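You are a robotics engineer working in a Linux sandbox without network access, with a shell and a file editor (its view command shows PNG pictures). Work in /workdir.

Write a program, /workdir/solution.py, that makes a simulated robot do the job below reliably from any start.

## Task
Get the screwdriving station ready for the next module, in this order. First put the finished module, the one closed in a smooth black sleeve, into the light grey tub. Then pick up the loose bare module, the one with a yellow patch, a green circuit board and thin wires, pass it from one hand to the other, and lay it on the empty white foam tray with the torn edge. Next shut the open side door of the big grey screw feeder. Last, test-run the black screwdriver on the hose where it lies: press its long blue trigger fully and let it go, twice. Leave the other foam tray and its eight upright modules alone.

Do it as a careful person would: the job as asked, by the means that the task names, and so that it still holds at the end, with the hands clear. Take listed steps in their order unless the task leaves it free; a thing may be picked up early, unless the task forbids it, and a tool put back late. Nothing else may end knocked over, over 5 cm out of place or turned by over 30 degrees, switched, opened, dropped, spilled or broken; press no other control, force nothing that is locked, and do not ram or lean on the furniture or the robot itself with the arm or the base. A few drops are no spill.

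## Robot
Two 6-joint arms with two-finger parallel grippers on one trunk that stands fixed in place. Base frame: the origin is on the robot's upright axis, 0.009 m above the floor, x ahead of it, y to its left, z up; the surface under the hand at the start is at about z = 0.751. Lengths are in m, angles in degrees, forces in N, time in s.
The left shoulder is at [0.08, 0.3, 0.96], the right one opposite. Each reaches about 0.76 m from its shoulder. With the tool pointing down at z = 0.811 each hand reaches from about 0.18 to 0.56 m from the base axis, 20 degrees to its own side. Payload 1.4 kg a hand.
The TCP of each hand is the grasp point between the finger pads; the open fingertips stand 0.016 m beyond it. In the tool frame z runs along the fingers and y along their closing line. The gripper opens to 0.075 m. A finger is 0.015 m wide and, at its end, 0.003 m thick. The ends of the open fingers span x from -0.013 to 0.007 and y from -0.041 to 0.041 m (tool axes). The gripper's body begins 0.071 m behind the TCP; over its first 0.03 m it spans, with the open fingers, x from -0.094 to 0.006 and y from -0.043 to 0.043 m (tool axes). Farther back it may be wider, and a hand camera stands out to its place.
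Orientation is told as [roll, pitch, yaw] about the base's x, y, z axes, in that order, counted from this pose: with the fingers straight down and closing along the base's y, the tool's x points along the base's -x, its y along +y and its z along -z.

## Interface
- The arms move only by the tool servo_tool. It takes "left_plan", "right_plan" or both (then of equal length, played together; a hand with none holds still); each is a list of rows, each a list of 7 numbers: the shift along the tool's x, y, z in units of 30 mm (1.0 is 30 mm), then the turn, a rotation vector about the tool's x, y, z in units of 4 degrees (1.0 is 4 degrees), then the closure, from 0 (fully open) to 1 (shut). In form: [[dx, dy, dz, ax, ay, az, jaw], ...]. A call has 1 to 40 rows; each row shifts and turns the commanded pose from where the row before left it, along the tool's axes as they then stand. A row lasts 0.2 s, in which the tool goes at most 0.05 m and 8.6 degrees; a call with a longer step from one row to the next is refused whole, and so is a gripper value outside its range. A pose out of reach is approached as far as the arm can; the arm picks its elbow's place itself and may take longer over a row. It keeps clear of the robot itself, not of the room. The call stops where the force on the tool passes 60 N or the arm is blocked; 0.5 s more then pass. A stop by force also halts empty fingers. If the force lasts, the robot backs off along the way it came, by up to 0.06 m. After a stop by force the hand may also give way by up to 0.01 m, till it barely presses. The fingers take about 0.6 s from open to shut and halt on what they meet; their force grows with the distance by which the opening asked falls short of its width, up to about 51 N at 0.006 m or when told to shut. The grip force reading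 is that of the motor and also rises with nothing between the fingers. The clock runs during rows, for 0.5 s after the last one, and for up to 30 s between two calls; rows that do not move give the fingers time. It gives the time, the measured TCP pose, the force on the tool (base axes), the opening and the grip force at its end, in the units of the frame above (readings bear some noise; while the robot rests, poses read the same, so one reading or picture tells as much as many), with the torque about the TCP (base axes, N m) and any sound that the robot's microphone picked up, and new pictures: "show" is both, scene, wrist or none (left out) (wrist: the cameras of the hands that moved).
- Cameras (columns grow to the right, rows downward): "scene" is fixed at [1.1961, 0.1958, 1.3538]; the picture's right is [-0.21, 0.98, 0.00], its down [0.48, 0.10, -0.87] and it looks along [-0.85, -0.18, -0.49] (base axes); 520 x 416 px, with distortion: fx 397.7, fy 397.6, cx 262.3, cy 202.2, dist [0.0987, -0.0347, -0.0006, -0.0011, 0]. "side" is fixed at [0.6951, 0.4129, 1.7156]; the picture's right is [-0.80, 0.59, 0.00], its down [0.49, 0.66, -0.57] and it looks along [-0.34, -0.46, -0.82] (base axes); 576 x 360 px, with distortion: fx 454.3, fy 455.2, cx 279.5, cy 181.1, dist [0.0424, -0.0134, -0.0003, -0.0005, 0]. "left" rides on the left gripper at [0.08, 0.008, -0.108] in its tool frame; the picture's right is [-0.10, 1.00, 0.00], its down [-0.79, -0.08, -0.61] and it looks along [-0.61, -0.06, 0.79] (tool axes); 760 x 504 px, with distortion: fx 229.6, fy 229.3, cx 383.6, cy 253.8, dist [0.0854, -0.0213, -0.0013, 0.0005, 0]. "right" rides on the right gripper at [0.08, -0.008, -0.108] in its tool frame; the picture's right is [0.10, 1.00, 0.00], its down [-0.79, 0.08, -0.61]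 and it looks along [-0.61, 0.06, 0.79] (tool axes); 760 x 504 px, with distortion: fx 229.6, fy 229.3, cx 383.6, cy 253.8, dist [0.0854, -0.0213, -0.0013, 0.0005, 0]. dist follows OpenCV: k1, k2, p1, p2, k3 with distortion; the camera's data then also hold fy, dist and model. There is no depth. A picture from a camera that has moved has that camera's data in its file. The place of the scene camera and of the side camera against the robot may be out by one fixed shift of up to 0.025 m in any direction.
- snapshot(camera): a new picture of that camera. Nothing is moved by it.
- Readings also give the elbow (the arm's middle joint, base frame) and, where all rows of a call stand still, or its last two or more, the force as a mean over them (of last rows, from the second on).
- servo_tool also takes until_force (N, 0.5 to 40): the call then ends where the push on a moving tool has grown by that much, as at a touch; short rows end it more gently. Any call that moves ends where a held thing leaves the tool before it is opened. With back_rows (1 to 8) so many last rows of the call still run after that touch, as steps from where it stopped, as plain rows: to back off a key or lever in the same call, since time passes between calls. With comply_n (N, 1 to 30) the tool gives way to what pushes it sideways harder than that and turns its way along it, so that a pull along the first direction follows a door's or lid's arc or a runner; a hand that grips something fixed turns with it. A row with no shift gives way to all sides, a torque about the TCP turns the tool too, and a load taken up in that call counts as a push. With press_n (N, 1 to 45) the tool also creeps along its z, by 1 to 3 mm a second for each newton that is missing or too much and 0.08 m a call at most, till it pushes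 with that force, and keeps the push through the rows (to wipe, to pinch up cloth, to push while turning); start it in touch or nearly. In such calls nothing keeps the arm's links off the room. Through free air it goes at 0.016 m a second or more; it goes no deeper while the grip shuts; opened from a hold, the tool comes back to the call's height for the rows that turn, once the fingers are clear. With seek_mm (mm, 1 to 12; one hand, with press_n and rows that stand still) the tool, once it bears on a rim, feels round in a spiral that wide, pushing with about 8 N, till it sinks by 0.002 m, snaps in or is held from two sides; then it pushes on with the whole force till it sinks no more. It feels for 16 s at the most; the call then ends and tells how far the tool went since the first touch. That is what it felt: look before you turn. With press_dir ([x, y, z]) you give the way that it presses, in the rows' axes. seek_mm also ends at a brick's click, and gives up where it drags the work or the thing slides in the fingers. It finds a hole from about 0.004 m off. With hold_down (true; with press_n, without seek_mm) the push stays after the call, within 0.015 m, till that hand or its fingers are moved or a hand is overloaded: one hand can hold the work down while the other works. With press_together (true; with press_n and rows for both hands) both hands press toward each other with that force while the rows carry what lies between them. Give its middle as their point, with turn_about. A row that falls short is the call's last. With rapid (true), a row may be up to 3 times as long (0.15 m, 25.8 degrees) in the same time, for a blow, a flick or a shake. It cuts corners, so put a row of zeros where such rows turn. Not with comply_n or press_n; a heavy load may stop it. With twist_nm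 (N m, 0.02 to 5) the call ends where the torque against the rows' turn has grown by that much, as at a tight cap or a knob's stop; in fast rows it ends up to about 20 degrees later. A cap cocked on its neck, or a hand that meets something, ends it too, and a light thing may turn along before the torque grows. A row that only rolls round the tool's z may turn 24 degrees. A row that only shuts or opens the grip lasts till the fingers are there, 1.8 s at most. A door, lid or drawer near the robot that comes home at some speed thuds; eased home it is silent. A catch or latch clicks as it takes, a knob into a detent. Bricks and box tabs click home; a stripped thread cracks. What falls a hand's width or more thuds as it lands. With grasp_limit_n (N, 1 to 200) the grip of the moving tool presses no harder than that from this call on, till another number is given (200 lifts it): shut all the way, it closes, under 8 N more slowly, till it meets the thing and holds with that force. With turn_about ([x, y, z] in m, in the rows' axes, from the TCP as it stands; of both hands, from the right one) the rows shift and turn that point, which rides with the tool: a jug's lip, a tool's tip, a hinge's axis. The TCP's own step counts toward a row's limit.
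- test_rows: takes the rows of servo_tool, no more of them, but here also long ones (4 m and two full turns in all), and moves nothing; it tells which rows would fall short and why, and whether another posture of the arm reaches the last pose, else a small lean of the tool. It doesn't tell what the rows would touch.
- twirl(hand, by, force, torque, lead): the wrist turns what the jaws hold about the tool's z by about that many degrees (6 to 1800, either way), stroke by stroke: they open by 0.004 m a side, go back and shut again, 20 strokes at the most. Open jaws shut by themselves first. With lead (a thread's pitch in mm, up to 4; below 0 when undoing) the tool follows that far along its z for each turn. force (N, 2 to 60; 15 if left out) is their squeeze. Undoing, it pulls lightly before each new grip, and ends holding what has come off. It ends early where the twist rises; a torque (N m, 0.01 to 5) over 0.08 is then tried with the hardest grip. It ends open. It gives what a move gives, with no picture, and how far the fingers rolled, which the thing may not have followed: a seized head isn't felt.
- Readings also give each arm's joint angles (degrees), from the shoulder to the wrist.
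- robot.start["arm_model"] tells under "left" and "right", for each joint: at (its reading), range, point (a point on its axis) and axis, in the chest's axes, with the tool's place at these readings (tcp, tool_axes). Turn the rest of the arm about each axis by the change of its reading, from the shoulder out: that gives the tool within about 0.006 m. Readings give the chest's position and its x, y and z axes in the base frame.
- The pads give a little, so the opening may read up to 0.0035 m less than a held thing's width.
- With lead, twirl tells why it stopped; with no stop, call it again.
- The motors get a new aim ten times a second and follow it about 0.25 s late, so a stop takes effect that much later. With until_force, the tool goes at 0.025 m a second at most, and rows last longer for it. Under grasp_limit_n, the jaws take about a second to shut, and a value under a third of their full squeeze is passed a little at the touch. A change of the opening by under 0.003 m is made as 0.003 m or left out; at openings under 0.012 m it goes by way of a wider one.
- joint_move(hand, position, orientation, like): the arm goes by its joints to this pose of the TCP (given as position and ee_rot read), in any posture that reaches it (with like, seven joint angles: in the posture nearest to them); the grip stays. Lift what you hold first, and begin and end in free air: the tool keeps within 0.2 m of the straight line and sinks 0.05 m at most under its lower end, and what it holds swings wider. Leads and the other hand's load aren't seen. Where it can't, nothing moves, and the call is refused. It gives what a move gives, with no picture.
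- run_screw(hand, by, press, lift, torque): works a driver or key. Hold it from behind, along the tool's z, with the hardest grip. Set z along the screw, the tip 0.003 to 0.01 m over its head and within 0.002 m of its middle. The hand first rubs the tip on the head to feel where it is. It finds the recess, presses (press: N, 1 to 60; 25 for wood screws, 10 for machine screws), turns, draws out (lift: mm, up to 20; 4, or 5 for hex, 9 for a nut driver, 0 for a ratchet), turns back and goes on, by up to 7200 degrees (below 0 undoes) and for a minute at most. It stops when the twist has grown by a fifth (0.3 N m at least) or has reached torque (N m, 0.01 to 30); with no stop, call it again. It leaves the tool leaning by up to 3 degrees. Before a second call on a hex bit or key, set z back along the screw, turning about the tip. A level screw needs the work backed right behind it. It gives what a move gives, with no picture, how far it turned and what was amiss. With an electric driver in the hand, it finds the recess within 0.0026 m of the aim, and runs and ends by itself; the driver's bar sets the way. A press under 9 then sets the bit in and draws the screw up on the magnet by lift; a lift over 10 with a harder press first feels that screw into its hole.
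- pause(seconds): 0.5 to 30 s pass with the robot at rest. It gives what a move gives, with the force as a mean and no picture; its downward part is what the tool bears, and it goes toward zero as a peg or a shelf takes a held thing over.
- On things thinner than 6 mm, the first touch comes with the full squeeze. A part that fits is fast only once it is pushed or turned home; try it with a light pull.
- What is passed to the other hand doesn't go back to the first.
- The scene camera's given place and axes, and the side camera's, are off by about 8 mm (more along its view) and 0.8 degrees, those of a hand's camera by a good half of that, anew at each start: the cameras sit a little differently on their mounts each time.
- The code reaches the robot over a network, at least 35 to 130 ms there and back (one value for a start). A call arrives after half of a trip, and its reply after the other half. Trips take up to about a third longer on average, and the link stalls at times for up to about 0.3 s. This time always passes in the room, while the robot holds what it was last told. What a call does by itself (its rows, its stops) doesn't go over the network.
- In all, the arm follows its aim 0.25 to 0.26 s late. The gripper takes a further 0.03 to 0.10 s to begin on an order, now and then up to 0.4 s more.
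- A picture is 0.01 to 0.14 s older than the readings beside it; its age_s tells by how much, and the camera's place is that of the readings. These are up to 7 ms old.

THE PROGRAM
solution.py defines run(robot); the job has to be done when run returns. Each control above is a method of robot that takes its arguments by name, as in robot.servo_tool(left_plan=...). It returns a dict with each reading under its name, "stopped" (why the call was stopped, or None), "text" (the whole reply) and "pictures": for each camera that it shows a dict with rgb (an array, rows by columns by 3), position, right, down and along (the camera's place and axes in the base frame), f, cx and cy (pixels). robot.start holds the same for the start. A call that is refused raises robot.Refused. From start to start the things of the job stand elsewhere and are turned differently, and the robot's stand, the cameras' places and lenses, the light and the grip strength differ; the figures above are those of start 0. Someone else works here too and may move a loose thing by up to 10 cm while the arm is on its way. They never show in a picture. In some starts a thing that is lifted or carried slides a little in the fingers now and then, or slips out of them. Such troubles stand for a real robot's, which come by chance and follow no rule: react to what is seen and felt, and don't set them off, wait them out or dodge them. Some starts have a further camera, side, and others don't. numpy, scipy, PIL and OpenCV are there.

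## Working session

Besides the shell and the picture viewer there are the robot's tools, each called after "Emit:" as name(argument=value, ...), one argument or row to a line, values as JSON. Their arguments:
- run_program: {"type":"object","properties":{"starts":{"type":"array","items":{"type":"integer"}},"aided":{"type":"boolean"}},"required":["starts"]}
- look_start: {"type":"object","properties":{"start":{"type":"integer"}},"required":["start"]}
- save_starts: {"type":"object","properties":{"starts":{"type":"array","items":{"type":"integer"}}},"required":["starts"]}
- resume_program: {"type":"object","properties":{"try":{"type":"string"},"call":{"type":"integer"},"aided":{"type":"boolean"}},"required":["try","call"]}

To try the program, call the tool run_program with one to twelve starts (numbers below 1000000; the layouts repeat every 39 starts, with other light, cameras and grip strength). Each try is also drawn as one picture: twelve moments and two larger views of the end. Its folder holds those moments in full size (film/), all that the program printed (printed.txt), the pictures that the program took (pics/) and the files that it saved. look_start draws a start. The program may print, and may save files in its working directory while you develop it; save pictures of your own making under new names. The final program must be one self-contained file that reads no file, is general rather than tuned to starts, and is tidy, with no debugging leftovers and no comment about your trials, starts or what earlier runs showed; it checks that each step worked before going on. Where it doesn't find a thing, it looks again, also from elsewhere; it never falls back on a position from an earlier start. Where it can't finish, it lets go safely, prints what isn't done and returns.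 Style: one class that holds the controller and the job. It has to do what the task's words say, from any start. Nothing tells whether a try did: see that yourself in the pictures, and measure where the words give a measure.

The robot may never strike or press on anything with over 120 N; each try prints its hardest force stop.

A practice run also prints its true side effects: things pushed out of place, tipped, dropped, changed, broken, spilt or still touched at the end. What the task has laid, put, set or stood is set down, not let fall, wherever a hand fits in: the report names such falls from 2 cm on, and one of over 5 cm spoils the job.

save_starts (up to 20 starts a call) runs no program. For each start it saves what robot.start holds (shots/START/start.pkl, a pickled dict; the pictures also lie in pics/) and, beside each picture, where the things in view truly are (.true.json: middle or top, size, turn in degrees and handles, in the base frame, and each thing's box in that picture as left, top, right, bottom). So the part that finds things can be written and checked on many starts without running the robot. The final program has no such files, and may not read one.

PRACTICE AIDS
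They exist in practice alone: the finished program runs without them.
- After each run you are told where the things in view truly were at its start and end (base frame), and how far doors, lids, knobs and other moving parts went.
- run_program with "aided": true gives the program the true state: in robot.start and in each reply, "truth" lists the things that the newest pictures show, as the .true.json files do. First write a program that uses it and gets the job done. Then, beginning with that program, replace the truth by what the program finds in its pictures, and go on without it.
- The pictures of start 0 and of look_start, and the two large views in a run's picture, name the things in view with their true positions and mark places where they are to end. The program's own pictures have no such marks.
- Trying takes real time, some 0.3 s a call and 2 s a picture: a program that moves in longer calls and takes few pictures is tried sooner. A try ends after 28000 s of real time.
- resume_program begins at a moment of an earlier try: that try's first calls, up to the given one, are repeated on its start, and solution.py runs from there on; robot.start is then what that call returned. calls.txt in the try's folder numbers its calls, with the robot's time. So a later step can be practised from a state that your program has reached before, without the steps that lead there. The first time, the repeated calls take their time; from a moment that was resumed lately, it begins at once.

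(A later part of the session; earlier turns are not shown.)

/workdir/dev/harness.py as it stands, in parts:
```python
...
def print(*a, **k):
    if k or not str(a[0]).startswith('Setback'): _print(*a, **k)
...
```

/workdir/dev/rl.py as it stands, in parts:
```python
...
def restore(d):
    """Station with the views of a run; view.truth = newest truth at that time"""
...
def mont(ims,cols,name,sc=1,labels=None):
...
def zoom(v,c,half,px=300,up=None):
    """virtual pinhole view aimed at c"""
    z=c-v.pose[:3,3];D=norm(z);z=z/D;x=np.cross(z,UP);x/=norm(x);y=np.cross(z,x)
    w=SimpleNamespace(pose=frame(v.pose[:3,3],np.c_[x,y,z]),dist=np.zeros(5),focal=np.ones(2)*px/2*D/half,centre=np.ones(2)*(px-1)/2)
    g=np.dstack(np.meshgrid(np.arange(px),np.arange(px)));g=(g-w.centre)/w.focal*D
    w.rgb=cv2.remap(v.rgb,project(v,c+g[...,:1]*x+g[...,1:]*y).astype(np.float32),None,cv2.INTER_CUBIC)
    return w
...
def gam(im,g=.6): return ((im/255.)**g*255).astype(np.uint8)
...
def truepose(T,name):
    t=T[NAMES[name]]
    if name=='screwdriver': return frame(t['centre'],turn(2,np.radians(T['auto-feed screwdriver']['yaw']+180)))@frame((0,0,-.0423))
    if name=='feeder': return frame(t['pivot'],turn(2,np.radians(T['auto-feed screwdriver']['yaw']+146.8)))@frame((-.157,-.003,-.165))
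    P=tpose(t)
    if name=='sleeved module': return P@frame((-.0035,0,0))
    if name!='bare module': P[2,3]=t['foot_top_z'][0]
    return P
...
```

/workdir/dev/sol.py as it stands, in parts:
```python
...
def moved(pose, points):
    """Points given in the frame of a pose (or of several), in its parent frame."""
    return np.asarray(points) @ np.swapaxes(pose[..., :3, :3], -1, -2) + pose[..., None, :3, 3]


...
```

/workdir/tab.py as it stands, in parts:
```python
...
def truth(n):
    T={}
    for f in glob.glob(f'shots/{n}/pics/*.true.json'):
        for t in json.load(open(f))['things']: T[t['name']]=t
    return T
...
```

Emit:
run_program(
  starts=[13,14,15,16,17,18,21,23],
  aided=true,
)

```text
start 13: the program ran to its end; ended at 262 s after 126 calls; force stops 0; side effects: none; picture: runs/023_start13/film.png
truly, at the start (base frame, m): sleeved module middle [0.328, -0.193, 0.769], turned -66.0 degrees; pass tub middle [0.402, -0.016, 0.776], turned -75.0 degrees; electronics module middle [0.264, -0.033, 0.769], turned -124.0 degrees; torn foam tray middle [0.604, -0.068, 0.768], turned 9.0 degrees; separator door middle [0.594, -0.311, 0.974], turned to 45.4 degrees (shut 0.0, open 110.0); screwdriver trigger middle [0.4, -0.363, 0.803], turned to -0.0 degrees (shut 0.0, open 3.0); screwdriver direction switch middle [0.347, -0.394, 0.8], slid to -0.004 (shut -0.004, open 0.004); auto-feed screwdriver middle [0.445, -0.316, 0.782], turned -146.0 degrees; clear screw tube middle [0.461, -0.364, 0.823]; screwdriver hose bundle middle [0.457, -0.483, 0.768]; round sticker middle [0.583, 0.064, 0.761], turned -26.0 degrees; vibration dial middle [0.563, -0.423, 1.069], turned to 0.0 degrees (shut -110.0, open 110.0); module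 holder middle [0.564, 0.577, 0.774], turned -93.0 degrees; tape strip middle [0.531, 0.005, 0.761], turned -96.0 degrees; feeder power switch middle [0.53, -0.491, 1.075], turned to 24.0 degrees (shut -24.0, open 24.0); screw feeder middle [0.663, -0.479, 0.91], turned -179.0 degrees
truly, at the end (base frame, m): sleeved module middle [0.403, -0.017, 0.773], turned 20.0 degrees; pass tub middle [0.402, -0.016, 0.776], turned -75.0 degrees; electronics module middle [0.606, -0.061, 0.783], turned -40.0 degrees; torn foam tray middle [0.604, -0.068, 0.768], turned 9.0 degrees; separator door middle [0.577, -0.356, 0.974], turned to 0.0 degrees (shut 0.0, open 110.0); screwdriver trigger middle [0.4, -0.363, 0.803], turned to -0.0 degrees (shut 0.0, open 3.0); screwdriver direction switch middle [0.347, -0.394, 0.8], slid to -0.004 (shut -0.004, open 0.004); clear screw tube middle [0.461, -0.364, 0.823]; screwdriver hose bundle middle [0.457, -0.483, 0.768]; auto-feed screwdriver middle [0.445, -0.316, 0.782], turned -146.0 degrees; feeder power switch middle [0.53, -0.491, 1.075], turned to 24.0 degrees (shut -24.0, open 24.0); vibration dial middle [0.563, -0.423, 1.069], turned to -0.0 degrees (shut -110.0, open 110.0); counter reset button middle [0.599, -0.484, 1.062], slid to -0.0 (shut 0.0, open 0.002); screw feeder middle [0.663, -0.479, 0.91], turned -179.0 degrees
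truly, parts that move: separator door turns from 0 (shut) to 110 (open) degrees: 45.4 at the start, 0 to 45.4 on the way, 0 at the end; screwdriver trigger turns from 0 (shut) to 3 (open) degrees: -0 at the start, -0 to 3.4 on the way, -0 at the end; screwdriver direction switch slides from -4 (shut) to 4 (open) mm: -4 at the start, -4 to -4 on the way, -4 at the end; vibration dial turns from -110 (shut) to 110 (open) degrees: 0 at the start, 0 to 0 on the way, -0 at the end; feeder power switch turns from -24 (shut) to 24 (open) degrees: 24 at the start, 24 to 24 on the way, 24 at the end; manual feed button slides from 0 (shut) to 2 (open) mm: -0 at the start, -0 to -0 on the way, -0 at the end; change bit button slides from 0 (shut) to 2 (open) mm: -0 at the start, -0 to -0 on the way, -0 at the end; counter reset button slides from 0 (shut) to 2 (open) mm: -0 at the start, -0 to -0 on the way, -0 at the end
The job is done.

start 14: the program ran to its end; ended at 344 s after 167 calls; force stops 0; side effects: none; picture: runs/023_start14/film.png
truly, at the start (base frame, m): sleeved module middle [0.323, -0.172, 0.777], turned -59.0 degrees; pass tub middle [0.321, 0.17, 0.785], turned 4.0 degrees; electronics module middle [0.29, -0.064, 0.777], turned -13.0 degrees; torn foam tray middle [0.712, -0.112, 0.775], turned -66.0 degrees; separator door middle [0.595, -0.269, 0.982], turned to 33.6 degrees (shut 0.0, open 110.0); screwdriver trigger middle [0.414, -0.332, 0.811], turned to -0.0 degrees (shut 0.0, open 3.0); screwdriver direction switch middle [0.365, -0.369, 0.808], slid to -0.004 (shut -0.004, open 0.004); auto-feed screwdriver middle [0.454, -0.28, 0.79], turned -139.0 degrees; clear screw tube middle [0.475, -0.326, 0.831]; screwdriver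 hose bundle middle [0.494, -0.433, 0.776]; round sticker middle [0.547, 0.113, 0.768], turned -19.0 degrees; tape strip middle [0.501, 0.048, 0.768], turned -90.0 degrees; module holder middle [0.468, 0.621, 0.784], turned -86.0 degrees; vibration dial middle [0.583, -0.373, 1.076], turned to 0.0 degrees (shut -110.0, open 110.0); feeder power switch middle [0.558, -0.444, 1.083], turned to 24.0 degrees (shut -24.0, open 24.0); reject tub middle [0.689, 0.507, 0.785], turned -85.0 degrees
truly, at the end (base frame, m): sleeved module middle [0.324, 0.168, 0.781], turned -89.0 degrees; pass tub middle [0.326, 0.17, 0.785], turned 4.0 degrees; electronics module middle [0.724, -0.097, 0.791], turned -3.0 degrees; torn foam tray middle [0.712, -0.112, 0.775], turned -66.0 degrees; separator door middle [0.59, -0.305, 0.982], turned to 0.0 degrees (shut 0.0, open 110.0); screwdriver trigger middle [0.414, -0.332, 0.811], turned to -0.0 degrees (shut 0.0, open 3.0); screwdriver direction switch middle [0.365, -0.369, 0.808], slid to -0.004 (shut -0.004, open 0.004); clear screw tube middle [0.475, -0.326, 0.831]; auto-feed screwdriver middle [0.454, -0.28, 0.79], turned -139.0 degrees; screwdriver hose bundle middle [0.494, -0.433, 0.776]; feeder power switch middle [0.558, -0.444, 1.083], turned to 24.0 degrees (shut -24.0, open 24.0); vibration dial middle [0.583, -0.373, 1.076], turned to -0.0 degrees (shut -110.0, open 110.0); counter reset button middle [0.626, -0.429, 1.07], slid to -0.0 (shut 0.0, open 0.002)
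truly, parts that move: separator door turns from 0 (shut) to 110 (open) degrees: 33.6 at the start, 0 to 33.6 on the way, 0 at the end; screwdriver trigger turns from 0 (shut) to 3 (open) degrees: -0 at the start, -0 to 3.4 on the way, -0 at the end; screwdriver direction switch slides from -4 (shut) to 4 (open) mm: -4 at the start, -4 to -4 on the way, -4 at the end; vibration dial turns from -110 (shut) to 110 (open) degrees: 0 at the start, 0 to 0 on the way, -0 at the end; feeder power switch turns from -24 (shut) to 24 (open) degrees: 24 at the start, 24 to 24 on the way, 24 at the end; counter reset button slides from 0 (shut) to 2 (open) mm: -0 at the start, -0 to -0 on the way, -0 at the end; manual feed button slides from 0 (shut) to 2 (open) mm: -0 at the start, -0 to -0 on the way, -0 at the end; change bit button slides from 0 (shut) to 2 (open) mm: -0 at the start, -0 to -0 on the way, -0 at the end
The job is done.

start 15: the program ran to its end; ended at 306 s after 137 calls; force stops 0; side effects: none; picture: runs/023_start15/film.png
truly, at the start (base frame, m): sleeved module middle [0.409, -0.12, 0.766], turned -58.0 degrees; pass tub middle [0.401, 0.196, 0.776], turned -174.0 degrees; electronics module middle [0.526, 0.014, 0.767], turned -158.0 degrees; torn foam tray middle [0.761, 0.069, 0.765], turned 48.0 degrees; separator door middle [0.685, -0.21, 0.972], turned to 34.8 degrees (shut 0.0, open 110.0); screwdriver trigger middle [0.505, -0.279, 0.801], turned to -0.0 degrees (shut 0.0, open 3.0); screwdriver direction switch middle [0.457, -0.317, 0.798], slid to -0.004 (shut -0.004, open 0.004); auto-feed screwdriver middle [0.544, -0.226, 0.78], turned -138.0 degrees; clear screw tube middle [0.566, -0.271, 0.821];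 screwdriver hose bundle middle [0.596, -0.369, 0.765]; round sticker middle [0.627, 0.17, 0.758], turned -18.0 degrees; tape strip middle [0.583, 0.104, 0.758], turned -88.0 degrees; feeder power switch middle [0.652, -0.387, 1.073], turned to 24.0 degrees (shut -24.0, open 24.0); vibration dial middle [0.675, -0.315, 1.066], turned to 0.0 degrees (shut -110.0, open 110.0); screw feeder middle [0.782, -0.356, 0.908], turned -171.0 degrees; counter reset button middle [0.719, -0.371, 1.06], slid to -0.0 (shut 0.0, open 0.002)
truly, at the end (base frame, m): sleeved module middle [0.4, 0.194, 0.77], turned -80.0 degrees; pass tub middle [0.401, 0.196, 0.776], turned -174.0 degrees; electronics module middle [0.755, 0.088, 0.781], turned -7.0 degrees; torn foam tray middle [0.761, 0.069, 0.765], turned 48.0 degrees; separator door middle [0.68, -0.247, 0.972], turned to 0.0 degrees (shut 0.0, open 110.0); screwdriver trigger middle [0.505, -0.279, 0.801], turned to -0.0 degrees (shut 0.0, open 3.0); screwdriver direction switch middle [0.457, -0.317, 0.798], slid to -0.004 (shut -0.004, open 0.004); clear screw tube middle [0.566, -0.271, 0.821]; auto-feed screwdriver middle [0.544, -0.226, 0.78], turned -138.0 degrees; screwdriver hose bundle middle [0.596, -0.369, 0.765]
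truly, parts that move: separator door turns from 0 (shut) to 110 (open) degrees: 34.8 at the start, -0 to 34.8 on the way, 0 at the end; screwdriver trigger turns from 0 (shut) to 3 (open) degrees: -0 at the start, -0 to 3.4 on the way, -0 at the end; screwdriver direction switch slides from -4 (shut) to 4 (open) mm: -4 at the start, -4 to -4 on the way, -4 at the end; feeder power switch turns from -24 (shut) to 24 (open) degrees: 24 at the start, 24 to 24 on the way, 24 at the end; vibration dial turns from -110 (shut) to 110 (open) degrees: 0 at the start, 0 to 0 on the way, -0 at the end; counter reset button slides from 0 (shut) to 2 (open) mm: -0 at the start, -0 to -0 on the way, -0 at the end; manual feed button slides from 0 (shut) to 2 (open) mm: -0 at the start, -0 to -0 on the way, -0 at the end; change bit button slides from 0 (shut) to 2 (open) mm: -0 at the start, -0 to -0 on the way, -0 at the end
The job is done.

start 16: the program ran to its end; ended at 302 s after 147 calls; force stops 0; side effects: none; picture: runs/023_start16/film.png
truly, at the start (base frame, m): sleeved module middle [0.352, -0.131, 0.766], turned -63.0 degrees; pass tub middle [0.538, 0.168, 0.773], turned -10.0 degrees; electronics module middle [0.351, 0.083, 0.766], turned 116.0 degrees; torn foam tray middle [0.758, -0.078, 0.764], turned 113.0 degrees; separator door middle [0.621, -0.24, 0.971], turned to 40.0 degrees (shut 0.0, open 110.0); screwdriver trigger middle [0.433, -0.297, 0.8], turned to -0.0 degrees (shut 0.0, open 3.0); screwdriver direction switch middle [0.382, -0.331, 0.797], slid to -0.004 (shut -0.004, open 0.004); auto-feed screwdriver middle [0.476, -0.248, 0.779], turned -143.0 degrees; clear screw tube middle [0.494, -0.295, 0.82];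 screwdriver hose bundle middle [0.507, -0.419, 0.765]; tape strip middle [0.545, 0.077, 0.757], turned -93.0 degrees; feeder power switch middle [0.569, -0.418, 1.072], turned to 24.0 degrees (shut -24.0, open 24.0); vibration dial middle [0.599, -0.349, 1.065], turned to 0.0 degrees (shut -110.0, open 110.0); screw feeder middle [0.702, -0.399, 0.907], turned -176.0 degrees; counter reset button middle [0.638, -0.408, 1.059], slid to -0.0 (shut 0.0, open 0.002); module holder middle [0.55, 0.65, 0.772], turned -90.0 degrees
truly, at the end (base frame, m): sleeved module middle [0.539, 0.169, 0.77], turned 70.0 degrees; pass tub middle [0.542, 0.167, 0.773], turned -10.0 degrees; electronics module middle [0.754, -0.081, 0.78], turned 3.0 degrees; torn foam tray middle [0.758, -0.078, 0.764], turned 113.0 degrees; separator door middle [0.61, -0.282, 0.971], turned to 0.0 degrees (shut 0.0, open 110.0); screwdriver trigger middle [0.433, -0.297, 0.8], turned to -0.0 degrees (shut 0.0, open 3.0); screwdriver direction switch middle [0.382, -0.331, 0.797], slid to -0.004 (shut -0.004, open 0.004); screwdriver hose bundle middle [0.507, -0.419, 0.765]; clear screw tube middle [0.494, -0.295, 0.82]; feeder power switch middle [0.569, -0.418, 1.072], turned to 24.0 degrees (shut -24.0, open 24.0); auto-feed screwdriver middle [0.476, -0.248, 0.779], turned -143.0 degrees; vibration dial middle [0.599, -0.349, 1.065], turned to -0.0 degrees (shut -110.0, open 110.0); module holder middle [0.55, 0.65, 0.772], turned -90.0 degrees; counter reset button middle [0.638, -0.408, 1.059], slid to -0.0 (shut 0.0, open 0.002)
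truly, parts that move: separator door turns from 0 (shut) to 110 (open) degrees: 40 at the start, -0 to 40 on the way, 0 at the end; screwdriver trigger turns from 0 (shut) to 3 (open) degrees: -0 at the start, -0 to 3.4 on the way, -0 at the end; screwdriver direction switch slides from -4 (shut) to 4 (open) mm: -4 at the start, -4 to -4 on the way, -4 at the end; feeder power switch turns from -24 (shut) to 24 (open) degrees: 24 at the start, 24 to 24 on the way, 24 at the end; vibration dial turns from -110 (shut) to 110 (open) degrees: 0 at the start, 0 to 0 on the way, -0 at the end; counter reset button slides from 0 (shut) to 2 (open) mm: -0 at the start, -0 to -0 on the way, -0 at the end; manual feed button slides from 0 (shut) to 2 (open) mm: -0 at the start, -0 to -0 on the way, -0 at the end; change bit button slides from 0 (shut) to 2 (open) mm: -0 at the start, -0 to -0 on the way, -0 at the end
The job is done.

start 17: the program ran to its end; ended at 341 s after 155 calls; force stops 0; side effects: none; picture: runs/023_start17/film.png
truly, at the start (base frame, m): sleeved module middle [0.38, -0.187, 0.771], turned -64.0 degrees; pass tub middle [0.398, -0.013, 0.779], turned 173.0 degrees; electronics module middle [0.289, -0.126, 0.772], turned -165.0 degrees; torn foam tray middle [0.692, 0.001, 0.77], turned -157.0 degrees; separator door middle [0.652, -0.296, 0.977], turned to 47.0 degrees (shut 0.0, open 110.0); screwdriver trigger middle [0.457, -0.355, 0.806], turned to -0.0 degrees (shut 0.0, open 3.0); screwdriver direction switch middle [0.406, -0.388, 0.803], slid to -0.004 (shut -0.004, open 0.004); auto-feed screwdriver middle [0.502, -0.307, 0.785], turned -144.0 degrees; clear screw tube middle [0.519, -0.355, 0.826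]; screwdriver hose bundle middle [0.52, -0.46, 0.77]; vibration dial middle [0.622, -0.41, 1.071], turned to 0.0 degrees (shut -110.0, open 110.0); round sticker middle [0.627, 0.077, 0.763], turned -24.0 degrees; screw feeder middle [0.724, -0.463, 0.913], turned -177.0 degrees; tape strip middle [0.577, 0.016, 0.763], turned -94.0 degrees; counter reset button middle [0.66, -0.47, 1.065], slid to -0.0 (shut 0.0, open 0.002); module holder middle [0.592, 0.589, 0.779], turned -91.0 degrees
truly, at the end (base frame, m): sleeved module middle [0.397, -0.01, 0.775], turned 90.0 degrees; pass tub middle [0.398, -0.013, 0.779], turned 173.0 degrees; electronics module middle [0.701, -0.001, 0.786], turned 25.0 degrees; torn foam tray middle [0.692, 0.001, 0.77], turned -157.0 degrees; separator door middle [0.635, -0.343, 0.977], turned to 0.0 degrees (shut 0.0, open 110.0); screwdriver trigger middle [0.457, -0.355, 0.806], turned to -0.0 degrees (shut 0.0, open 3.0); screwdriver direction switch middle [0.406, -0.388, 0.803], slid to -0.004 (shut -0.004, open 0.004); clear screw tube middle [0.519, -0.355, 0.826]; auto-feed screwdriver middle [0.502, -0.307, 0.785], turned -144.0 degrees; screwdriver hose bundle middle [0.52, -0.46, 0.77]; vibration dial middle [0.622, -0.41, 1.071], turned to -0.0 degrees (shut -110.0, open 110.0)
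truly, parts that move: separator door turns from 0 (shut) to 110 (open) degrees: 47 at the start, -0 to 47 on the way, 0 at the end; screwdriver trigger turns from 0 (shut) to 3 (open) degrees: -0 at the start, -0 to 3.4 on the way, -0 at the end; screwdriver direction switch slides from -4 (shut) to 4 (open) mm: -4 at the start, -4 to -4 on the way, -4 at the end; vibration dial turns from -110 (shut) to 110 (open) degrees: 0 at the start, 0 to 0 on the way, -0 at the end; counter reset button slides from 0 (shut) to 2 (open) mm: -0 at the start, -0 to -0 on the way, -0 at the end; manual feed button slides from 0 (shut) to 2 (open) mm: -0 at the start, -0 to -0 on the way, -0 at the end; change bit button slides from 0 (shut) to 2 (open) mm: -0 at the start, -0 to -0 on the way, -0 at the end; feeder power switch turns from -24 (shut) to 24 (open) degrees: 24 at the start, 24 to 24 on the way, 24 at the end
The job is done.

start 18: the program ran to its end; ended at 427 s after 212 calls; force stops 0; side effects: none; picture: runs/023_start18/film.png
truly, at the start (base frame, m): sleeved module middle [0.385, -0.067, 0.775], turned -53.0 degrees; pass tub middle [0.39, 0.267, 0.783], turned -24.0 degrees; electronics module middle [0.267, 0.11, 0.775], turned 117.0 degrees; torn foam tray middle [0.663, 0.154, 0.773], turned -128.0 degrees; separator door middle [0.671, -0.126, 0.98], turned to 44.0 degrees (shut 0.0, open 110.0); screwdriver trigger middle [0.492, -0.218, 0.809], turned to -0.0 degrees (shut 0.0, open 3.0); screwdriver direction switch middle [0.447, -0.259, 0.806], slid to -0.004 (shut -0.004, open 0.004); clear screw tube middle [0.552, -0.206, 0.829]; auto-feed screwdriver middle [0.527, -0.162, 0.788], turned -133.0 degrees; screwdriver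 hose bundle middle [0.58, -0.322, 0.774]; round sticker middle [0.58, 0.238, 0.766], turned -13.0 degrees; tape strip middle [0.541, 0.169, 0.766], turned -84.0 degrees; feeder power switch middle [0.647, -0.315, 1.081], turned to 24.0 degrees (shut -24.0, open 24.0); vibration dial middle [0.664, -0.241, 1.074], turned to 0.0 degrees (shut -110.0, open 110.0); screw feeder middle [0.774, -0.274, 0.916], turned -167.0 degrees; counter reset button middle [0.713, -0.294, 1.068], slid to -0.0 (shut 0.0, open 0.002)
truly, at the end (base frame, m): sleeved module middle [0.391, 0.27, 0.779], turned 61.0 degrees; pass tub middle [0.39, 0.267, 0.783], turned -24.0 degrees; electronics module middle [0.678, 0.153, 0.789], turned -53.0 degrees; torn foam tray middle [0.663, 0.154, 0.773], turned -128.0 degrees; separator door middle [0.651, -0.212, 0.98], turned to 0.0 degrees (shut 0.0, open 110.0); screwdriver trigger middle [0.492, -0.218, 0.809], turned to -0.0 degrees (shut 0.0, open 3.0); screwdriver direction switch middle [0.447, -0.259, 0.806], slid to -0.004 (shut -0.004, open 0.004); module holder middle [0.451, 0.736, 0.781], turned -80.0 degrees; screwdriver hose bundle middle [0.579, -0.322, 0.774]
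truly, parts that move: separator door turns from 0 (shut) to 110 (open) degrees: 44 at the start, -0 to 92.3 on the way, 0 at the end; screwdriver trigger turns from 0 (shut) to 3 (open) degrees: -0 at the start, -0 to 3.4 on the way, -0 at the end; screwdriver direction switch slides from -4 (shut) to 4 (open) mm: -4 at the start, -4 to -4 on the way, -4 at the end; feeder power switch turns from -24 (shut) to 24 (open) degrees: 24 at the start, 24 to 24 on the way, 24 at the end; vibration dial turns from -110 (shut) to 110 (open) degrees: 0 at the start, 0 to 0 on the way, 0 at the end; counter reset button slides from 0 (shut) to 2 (open) mm: -0 at the start, -0 to -0 on the way, -0 at the end; manual feed button slides from 0 (shut) to 2 (open) mm: -0 at the start, -0 to -0 on the way, -0 at the end; change bit button slides from 0 (shut) to 2 (open) mm: -0 at the start, -0 to -0 on the way, -0 at the end
The job is done.

start 21: the program ran to its end; ended at 323 s after 163 calls; force stops 0; side effects: none; picture: runs/023_start21/film.png
truly, at the start (base frame, m): sleeved module middle [0.42, -0.07, 0.777], turned -55.0 degrees; pass tub middle [0.445, 0.313, 0.787], turned -68.0 degrees; electronics module middle [0.262, 0.078, 0.778], turned -165.0 degrees; torn foam tray middle [0.745, 0.139, 0.776], turned 91.0 degrees; separator door middle [0.7, -0.145, 0.983], turned to 36.9 degrees (shut 0.0, open 110.0); screwdriver trigger middle [0.523, -0.224, 0.811], turned to -0.0 degrees (shut 0.0, open 3.0); screwdriver direction switch middle [0.477, -0.264, 0.809], slid to -0.004 (shut -0.004, open 0.004); auto-feed screwdriver middle [0.559, -0.169, 0.791], turned -135.0 degrees; clear screw tube middle [0.584, -0.214, 0.832]; screwdriver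 hose bundle middle [0.591, -0.331, 0.776]; tape strip middle [0.583, 0.162, 0.769], turned -85.0 degrees; round sticker middle [0.623, 0.23, 0.769], turned -15.0 degrees; feeder power switch middle [0.675, -0.325, 1.084], turned to 24.0 degrees (shut -24.0, open 24.0); vibration dial middle [0.695, -0.252, 1.077], turned to 0.0 degrees (shut -110.0, open 110.0); screw feeder middle [0.804, -0.288, 0.919], turned -168.0 degrees; counter reset button middle [0.741, -0.306, 1.071], slid to -0.0 (shut 0.0, open 0.002)
truly, at the end (base frame, m): sleeved module middle [0.45, 0.314, 0.781], turned 21.0 degrees; pass tub middle [0.445, 0.313, 0.787], turned -68.0 degrees; electronics module middle [0.745, 0.146, 0.792], turned -9.0 degrees; torn foam tray middle [0.745, 0.139, 0.776], turned 91.0 degrees; separator door middle [0.697, -0.184, 0.983], turned to 0.0 degrees (shut 0.0, open 110.0); screwdriver trigger middle [0.523, -0.224, 0.811], turned to -0.0 degrees (shut 0.0, open 3.0); screwdriver direction switch middle [0.477, -0.264, 0.809], slid to -0.004 (shut -0.004, open 0.004)
truly, parts that move: separator door turns from 0 (shut) to 110 (open) degrees: 36.9 at the start, -0 to 36.9 on the way, 0 at the end; screwdriver trigger turns from 0 (shut) to 3 (open) degrees: -0 at the start, -0 to 3.4 on the way, -0 at the end; screwdriver direction switch slides from -4 (shut) to 4 (open) mm: -4 at the start, -4 to -4 on the way, -4 at the end; feeder power switch turns from -24 (shut) to 24 (open) degrees: 24 at the start, 24 to 24 on the way, 24 at the end; vibration dial turns from -110 (shut) to 110 (open) degrees: 0 at the start, 0 to 0 on the way, -0 at the end; counter reset button slides from 0 (shut) to 2 (open) mm: -0 at the start, -0 to -0 on the way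, -0 at the end; manual feed button slides from 0 (shut) to 2 (open) mm: -0 at the start, -0 to -0 on the way, -0 at the end; change bit button slides from 0 (shut) to 2 (open) mm: -0 at the start, -0 to -0 on the way, -0 at the end
The job is done.

start 23: the program ran to its end; ended at 326 s after 161 calls; force stops 0; side effects: none; picture: runs/023_start23/film.png
truly, at the start (base frame, m): sleeved module middle [0.416, -0.11, 0.768], turned -55.0 degrees; pass tub middle [0.513, 0.253, 0.777], turned -48.0 degrees; electronics module middle [0.356, -0.036, 0.768], turned 19.0 degrees; torn foam tray middle [0.711, 0.09, 0.766], turned -63.0 degrees; separator door middle [0.695, -0.186, 0.973], turned to 35.0 degrees (shut 0.0, open 110.0); screwdriver trigger middle [0.519, -0.263, 0.802], turned to -0.0 degrees (shut 0.0, open 3.0); screwdriver direction switch middle [0.473, -0.303, 0.799], slid to -0.004 (shut -0.004, open 0.004); auto-feed screwdriver middle [0.555, -0.208, 0.781], turned -135.0 degrees; clear screw tube middle [0.579, -0.253, 0.822]; screwdriver hose bundle middle [0.603, -0.375, 0.766]; round sticker middle [0.618, 0.191, 0.759], turned -15.0 degrees; tape strip middle [0.578, 0.123, 0.759], turned -85.0 degrees; feeder power switch middle [0.671, -0.364, 1.074], turned to 24.0 degrees (shut -24.0, open 24.0); vibration dial middle [0.69, -0.291, 1.067], turned to 0.0 degrees (shut -110.0, open 110.0); screw feeder middle [0.799, -0.327, 0.909], turned -168.0 degrees; counter reset button middle [0.737, -0.345, 1.061], slid to -0.0 (shut 0.0, open 0.002)
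truly, at the end (base frame, m): sleeved module middle [0.516, 0.256, 0.772], turned 41.0 degrees; pass tub middle [0.513, 0.253, 0.777], turned -48.0 degrees; electronics module middle [0.726, 0.099, 0.782], turned -11.0 degrees; torn foam tray middle [0.711, 0.09, 0.766], turned -63.0 degrees; separator door middle [0.692, -0.223, 0.973], turned to 0.0 degrees (shut 0.0, open 110.0); screwdriver trigger middle [0.519, -0.263, 0.802], turned to -0.0 degrees (shut 0.0, open 3.0); screwdriver direction switch middle [0.473, -0.303, 0.799], slid to -0.004 (shut -0.004, open 0.004); module holder middle [0.503, 0.691, 0.774], turned -82.0 degrees
truly, parts that move: separator door turns from 0 (shut) to 110 (open) degrees: 35 at the start, -0 to 35 on the way, 0 at the end; screwdriver trigger turns from 0 (shut) to 3 (open) degrees: -0 at the start, -0 to 3.4 on the way, -0 at the end; screwdriver direction switch slides from -4 (shut) to 4 (open) mm: -4 at the start, -4 to -4 on the way, -4 at the end; feeder power switch turns from -24 (shut) to 24 (open) degrees: 24 at the start, 24 to 24 on the way, 24 at the end; vibration dial turns from -110 (shut) to 110 (open) degrees: 0 at the start, 0 to 0 on the way, -0 at the end; counter reset button slides from 0 (shut) to 2 (open) mm: -0 at the start, -0 to -0 on the way, -0 at the end; manual feed button slides from 0 (shut) to 2 (open) mm: -0 at the start, -0 to -0 on the way, -0 at the end; change bit button slides from 0 (shut) to 2 (open) mm: -0 at the start, -0 to -0 on the way, -0 at the end
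The job is done.
```

```bash
cd /workdir/dev; python3 rev.py '023*'; cat ../runs/023_start18/say.txt | tail -32 | cut -c1-220
```

```text
== 023_start13
   c.sleev 0.85/0; grip 34,2,35; c.tub 0.82/4; h.sleev 0.45; c.bare 0.48/4; holding 0.69,0.73; in hand 0.9,0.9; c.tray 0.87/8; h.bare 0.73; door 39/0.62,-1/0.55; c.screw 0.9/4
   102:attempt>shut_door ['click']
== 023_start14
   c.sleev 0.87/1; grip 34,34,2,34; c.tub 0.82/8; h.sleev 0.85; c.bare 0.97/1,0.3/4; h.bare -1,0.81; holding 0.83,0.7; in hand 0.93,0.88; c.tray 0.9/3; door 32/0.68,1/0.88; c.screw 0.93/1
   54:lay_down>set_fingers>hold_still pass tub moved 5 | 117:attempt>shut_door ['click']
== 023_start15
   c.sleev 0.8/1; grip 32,2,35; c.tub 0.76/4; h.sleev 0.79; c.bare 0.47/5; holding 0.59,0.74; in hand 0.87,0.83; c.tray 0.93/10; h.bare 0.71; door 36/0.47,5/0.74; c.screw 0.92/2
   94:locate>look_at l F17 | 103:attempt>shut_door ['click'] | 108:shut_door>see_door>look_at l F17
== 023_start16
   c.sleev 0.85/1; grip 33,2,35; c.tub 0.81/11; h.sleev 0.48; c.bare 0.67/4; holding 0.67,0.85; in hand 0.79,0.72; c.tray 0.92/11; h.bare 0.81; door 35/0.55,-1/0.94; c.screw 0.91/1
   57:lay_down>set_fingers>hold_still pass tub moved 4 | 109:attempt>shut_door>press ['click']
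== 023_start17
   c.sleev 0.82/0; grip 33,35,2,35; c.tub 0.85/3; h.sleev 0.75; c.bare 0.7/2,0.59/3; h.bare -1,0.73; holding 0.78,0.74; in hand 0.91,0.82; c.tray 0.95/2; door 41/0.58,-3/0.57; c.screw 0.88/4
   123:attempt>shut_door>press ['click']
== 023_start18
   c.sleev 0.88/1; grip 34,34,2,35; c.tub 0.81/3; h.sleev 0.61; c.bare -0.66/29,0.95/1,0.46/4; h.bare -1,-1,0.67; holding 0.72,0.79; in hand 0.92,0.88; c.tray 0.92/2; door 0/0.51,15/0.23,-4/0.34,26/0.35,81/0.43,-2/0.67; c.screw 0.9/3
   57 v20 t111:!! the bare module is not where it was None
   133 v37 t266:!! the feeder's door is not to be seen None
   36:locate>look_at l F16 | 121:attempt>shut_door l F18 | 128:attempt>shut_door>press vibration dial moved 3 | 128:attempt>shut_door>press manual feed button moved 3 | 129:attempt>shut_door>press vibration dial moved 3 | 129:attempt>shut_door>press feeder power switch moved 6 | 129:attempt>shut_door>press counter reset button moved 4 | 129:attempt>shut_door>press screw feeder moved 3 | 129:attempt>shut_door>press screw hopper moved 3 | 129:attempt>shut_door>press change bit button moved 4 | 130:attempt>shut_door>press vibration dial moved 3 | 130:attempt>shut_door>press feeder power switch moved 3 | 130:attempt>shut_door>press hopper lid moved 3 | 130:attempt>shut_door>press manual feed button moved 4
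== 023_start21
   c.sleev 0.82/0; grip 32,34,2,34; c.tub 0.89/5; h.sleev 0.45; c.bare 0.83/1,0.45/1; h.bare -1,0.65; holding 0.48,0.44; in hand 0.89,0.86; c.tray 0.97/4; door 38/0.80,4/0.83; c.screw 0.89/1
   120:attempt>shut_door l F19 | 120:attempt>shut_door ['click']
== 023_start23
   c.sleev 0.83/1; grip 33,34,2,34; c.tub 0.73/3; h.sleev 0.58; c.bare 0.95/1,0.55/3; h.bare -1,0.65; holding 0.88,0.84; in hand 0.9,0.86; c.tray 0.87/4; door 36/0.91,5/0.77; c.screw 0.9/2
   122:attempt>shut_door ['click']
   in hand 0.88 [ 0.0005  0.0027 -0.0012  0.14   -0.0067  0.0204]
   grip left 0.0348 0.034
[103 v32 t212] locate tray
   cand tray [0.66  0.148] 0.99 0.96 1.32
[103 v32 t212] lay_down left tray
   confirm tray 0.92 2.3 0.9
[110 v33 t230] locate bare module
   in holder bare module 0.6724667424666739
[114 v35 t235] shut_door
   door 0.0 -0.008 0.002 0.5066874958085233 [0.51 0.49 0.28 0.14 0.19 0.44 0.55 0.56 0.06 0.05 0.01 0.01 0.01]
   door plan left 0.46 [-80.  90.   0.] 0.095 0.25 0.25
[133 v37 t266] shut_door
   door 14.999999999999998 0.006 0.0 0.23396975431082007 [0.12 0.16 0.23 0.18 0.18 0.19 0.19 0.16 0.26 0.32 0.32 0.24 0.06]
  !! the feeder's door is not to be seen None
[137 v39 t274] shut_door
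   door -4.0 -0.008 0.004 0.338983567055391 [0.34 0.25 0.1  0.17 0.19 0.19 0.26 0.25 0.12 0.01 0.01 0.33 0.31]
   door plan left 0.5 [-70.  90.   0.] 0.095 0.25 0.25
[154 v41 t305] shut_door
   door 26.0 0.008 -0.002 0.3470907278616525 [0.27 0.2  0.18 0.35 0.34 0.18 0.19 0.17 0.17 0.26 0.26 0.22 0.13]
   door plan left 0.61 [-60.  90.   0.] 0.095 0.25 0.25
[172 v43 t338] shut_door
   door 81.0 -0.002 0.0 0.42782432491232747 [0.24 0.23 0.15 0.29 0.31 0.27 0.29 0.22 0.11 0.37 0.43 0.43 0.06]
   door plan left 0.92 [-70.  90.  45.] 0.11 0.25 0.25
[180 v45 t362] shut_door
   door -2.0 -0.008 0.002 0.6708956718799322 [ 0.67  0.49  0.39  0.39  0.34  0.24  0.14  0.03  0.03  0.03  0.02 -0.01 -0.02]
[184 v47 t371] test_screwdriver
[184 v47 t371] locate screwdriver
   cand screwdriver [ 0.494 -0.212] 0.93 0.85 1.22
   trigger plan right 1.37 [100.   0.   0.]
   confirm screwdriver 0.9 3.1 0.77
[211 v48 t422] finish
cpu 60.90747338
```

```bash
cd /workdir/dev; cat > dv.py <<'EOF'
from rl import *
def doorviews(st):
    return [v for v in st.views if 'see_door' in st.L[v.call][3]]
if __name__=='__main__':
  ims=[];lab=[]
  for d in sys.argv[1:]:
    d,*ks=d.split(':');st=restore(d);V=doorviews(st)
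    for k in (map(int,ks[0].split(',')) if ks else range(len(V))):
        v=V[k];F=truepose(st.truth,'feeder');c=moved(F,[(0.1,0.03,0.2)])[0]
        ims.append(gam(zoom(v,c,.17,380).rgb,.8));t=v.truth['separator door']
        lab.append(f"{d[-7:]} {k} {[x for a,x in t.items() if 'deg' in a or a in('value','angle','at','q')]}")
  print(t)
  mont(ims,4,'o',labels=lab)
EOF
python3 dv.py 023_start18
```

```text
{'name': 'separator door', 'centre': [0.651, -0.212, 0.98], 'handles': [[0.603, -0.214, 0.991]], 'moves': 'turns', 'axis': [0.0, 0.0, -1.0], 'pivot': [0.709, -0.187, 0.931], 'now': 0.0, 'shut_open': [0.0, 110.0]}
```

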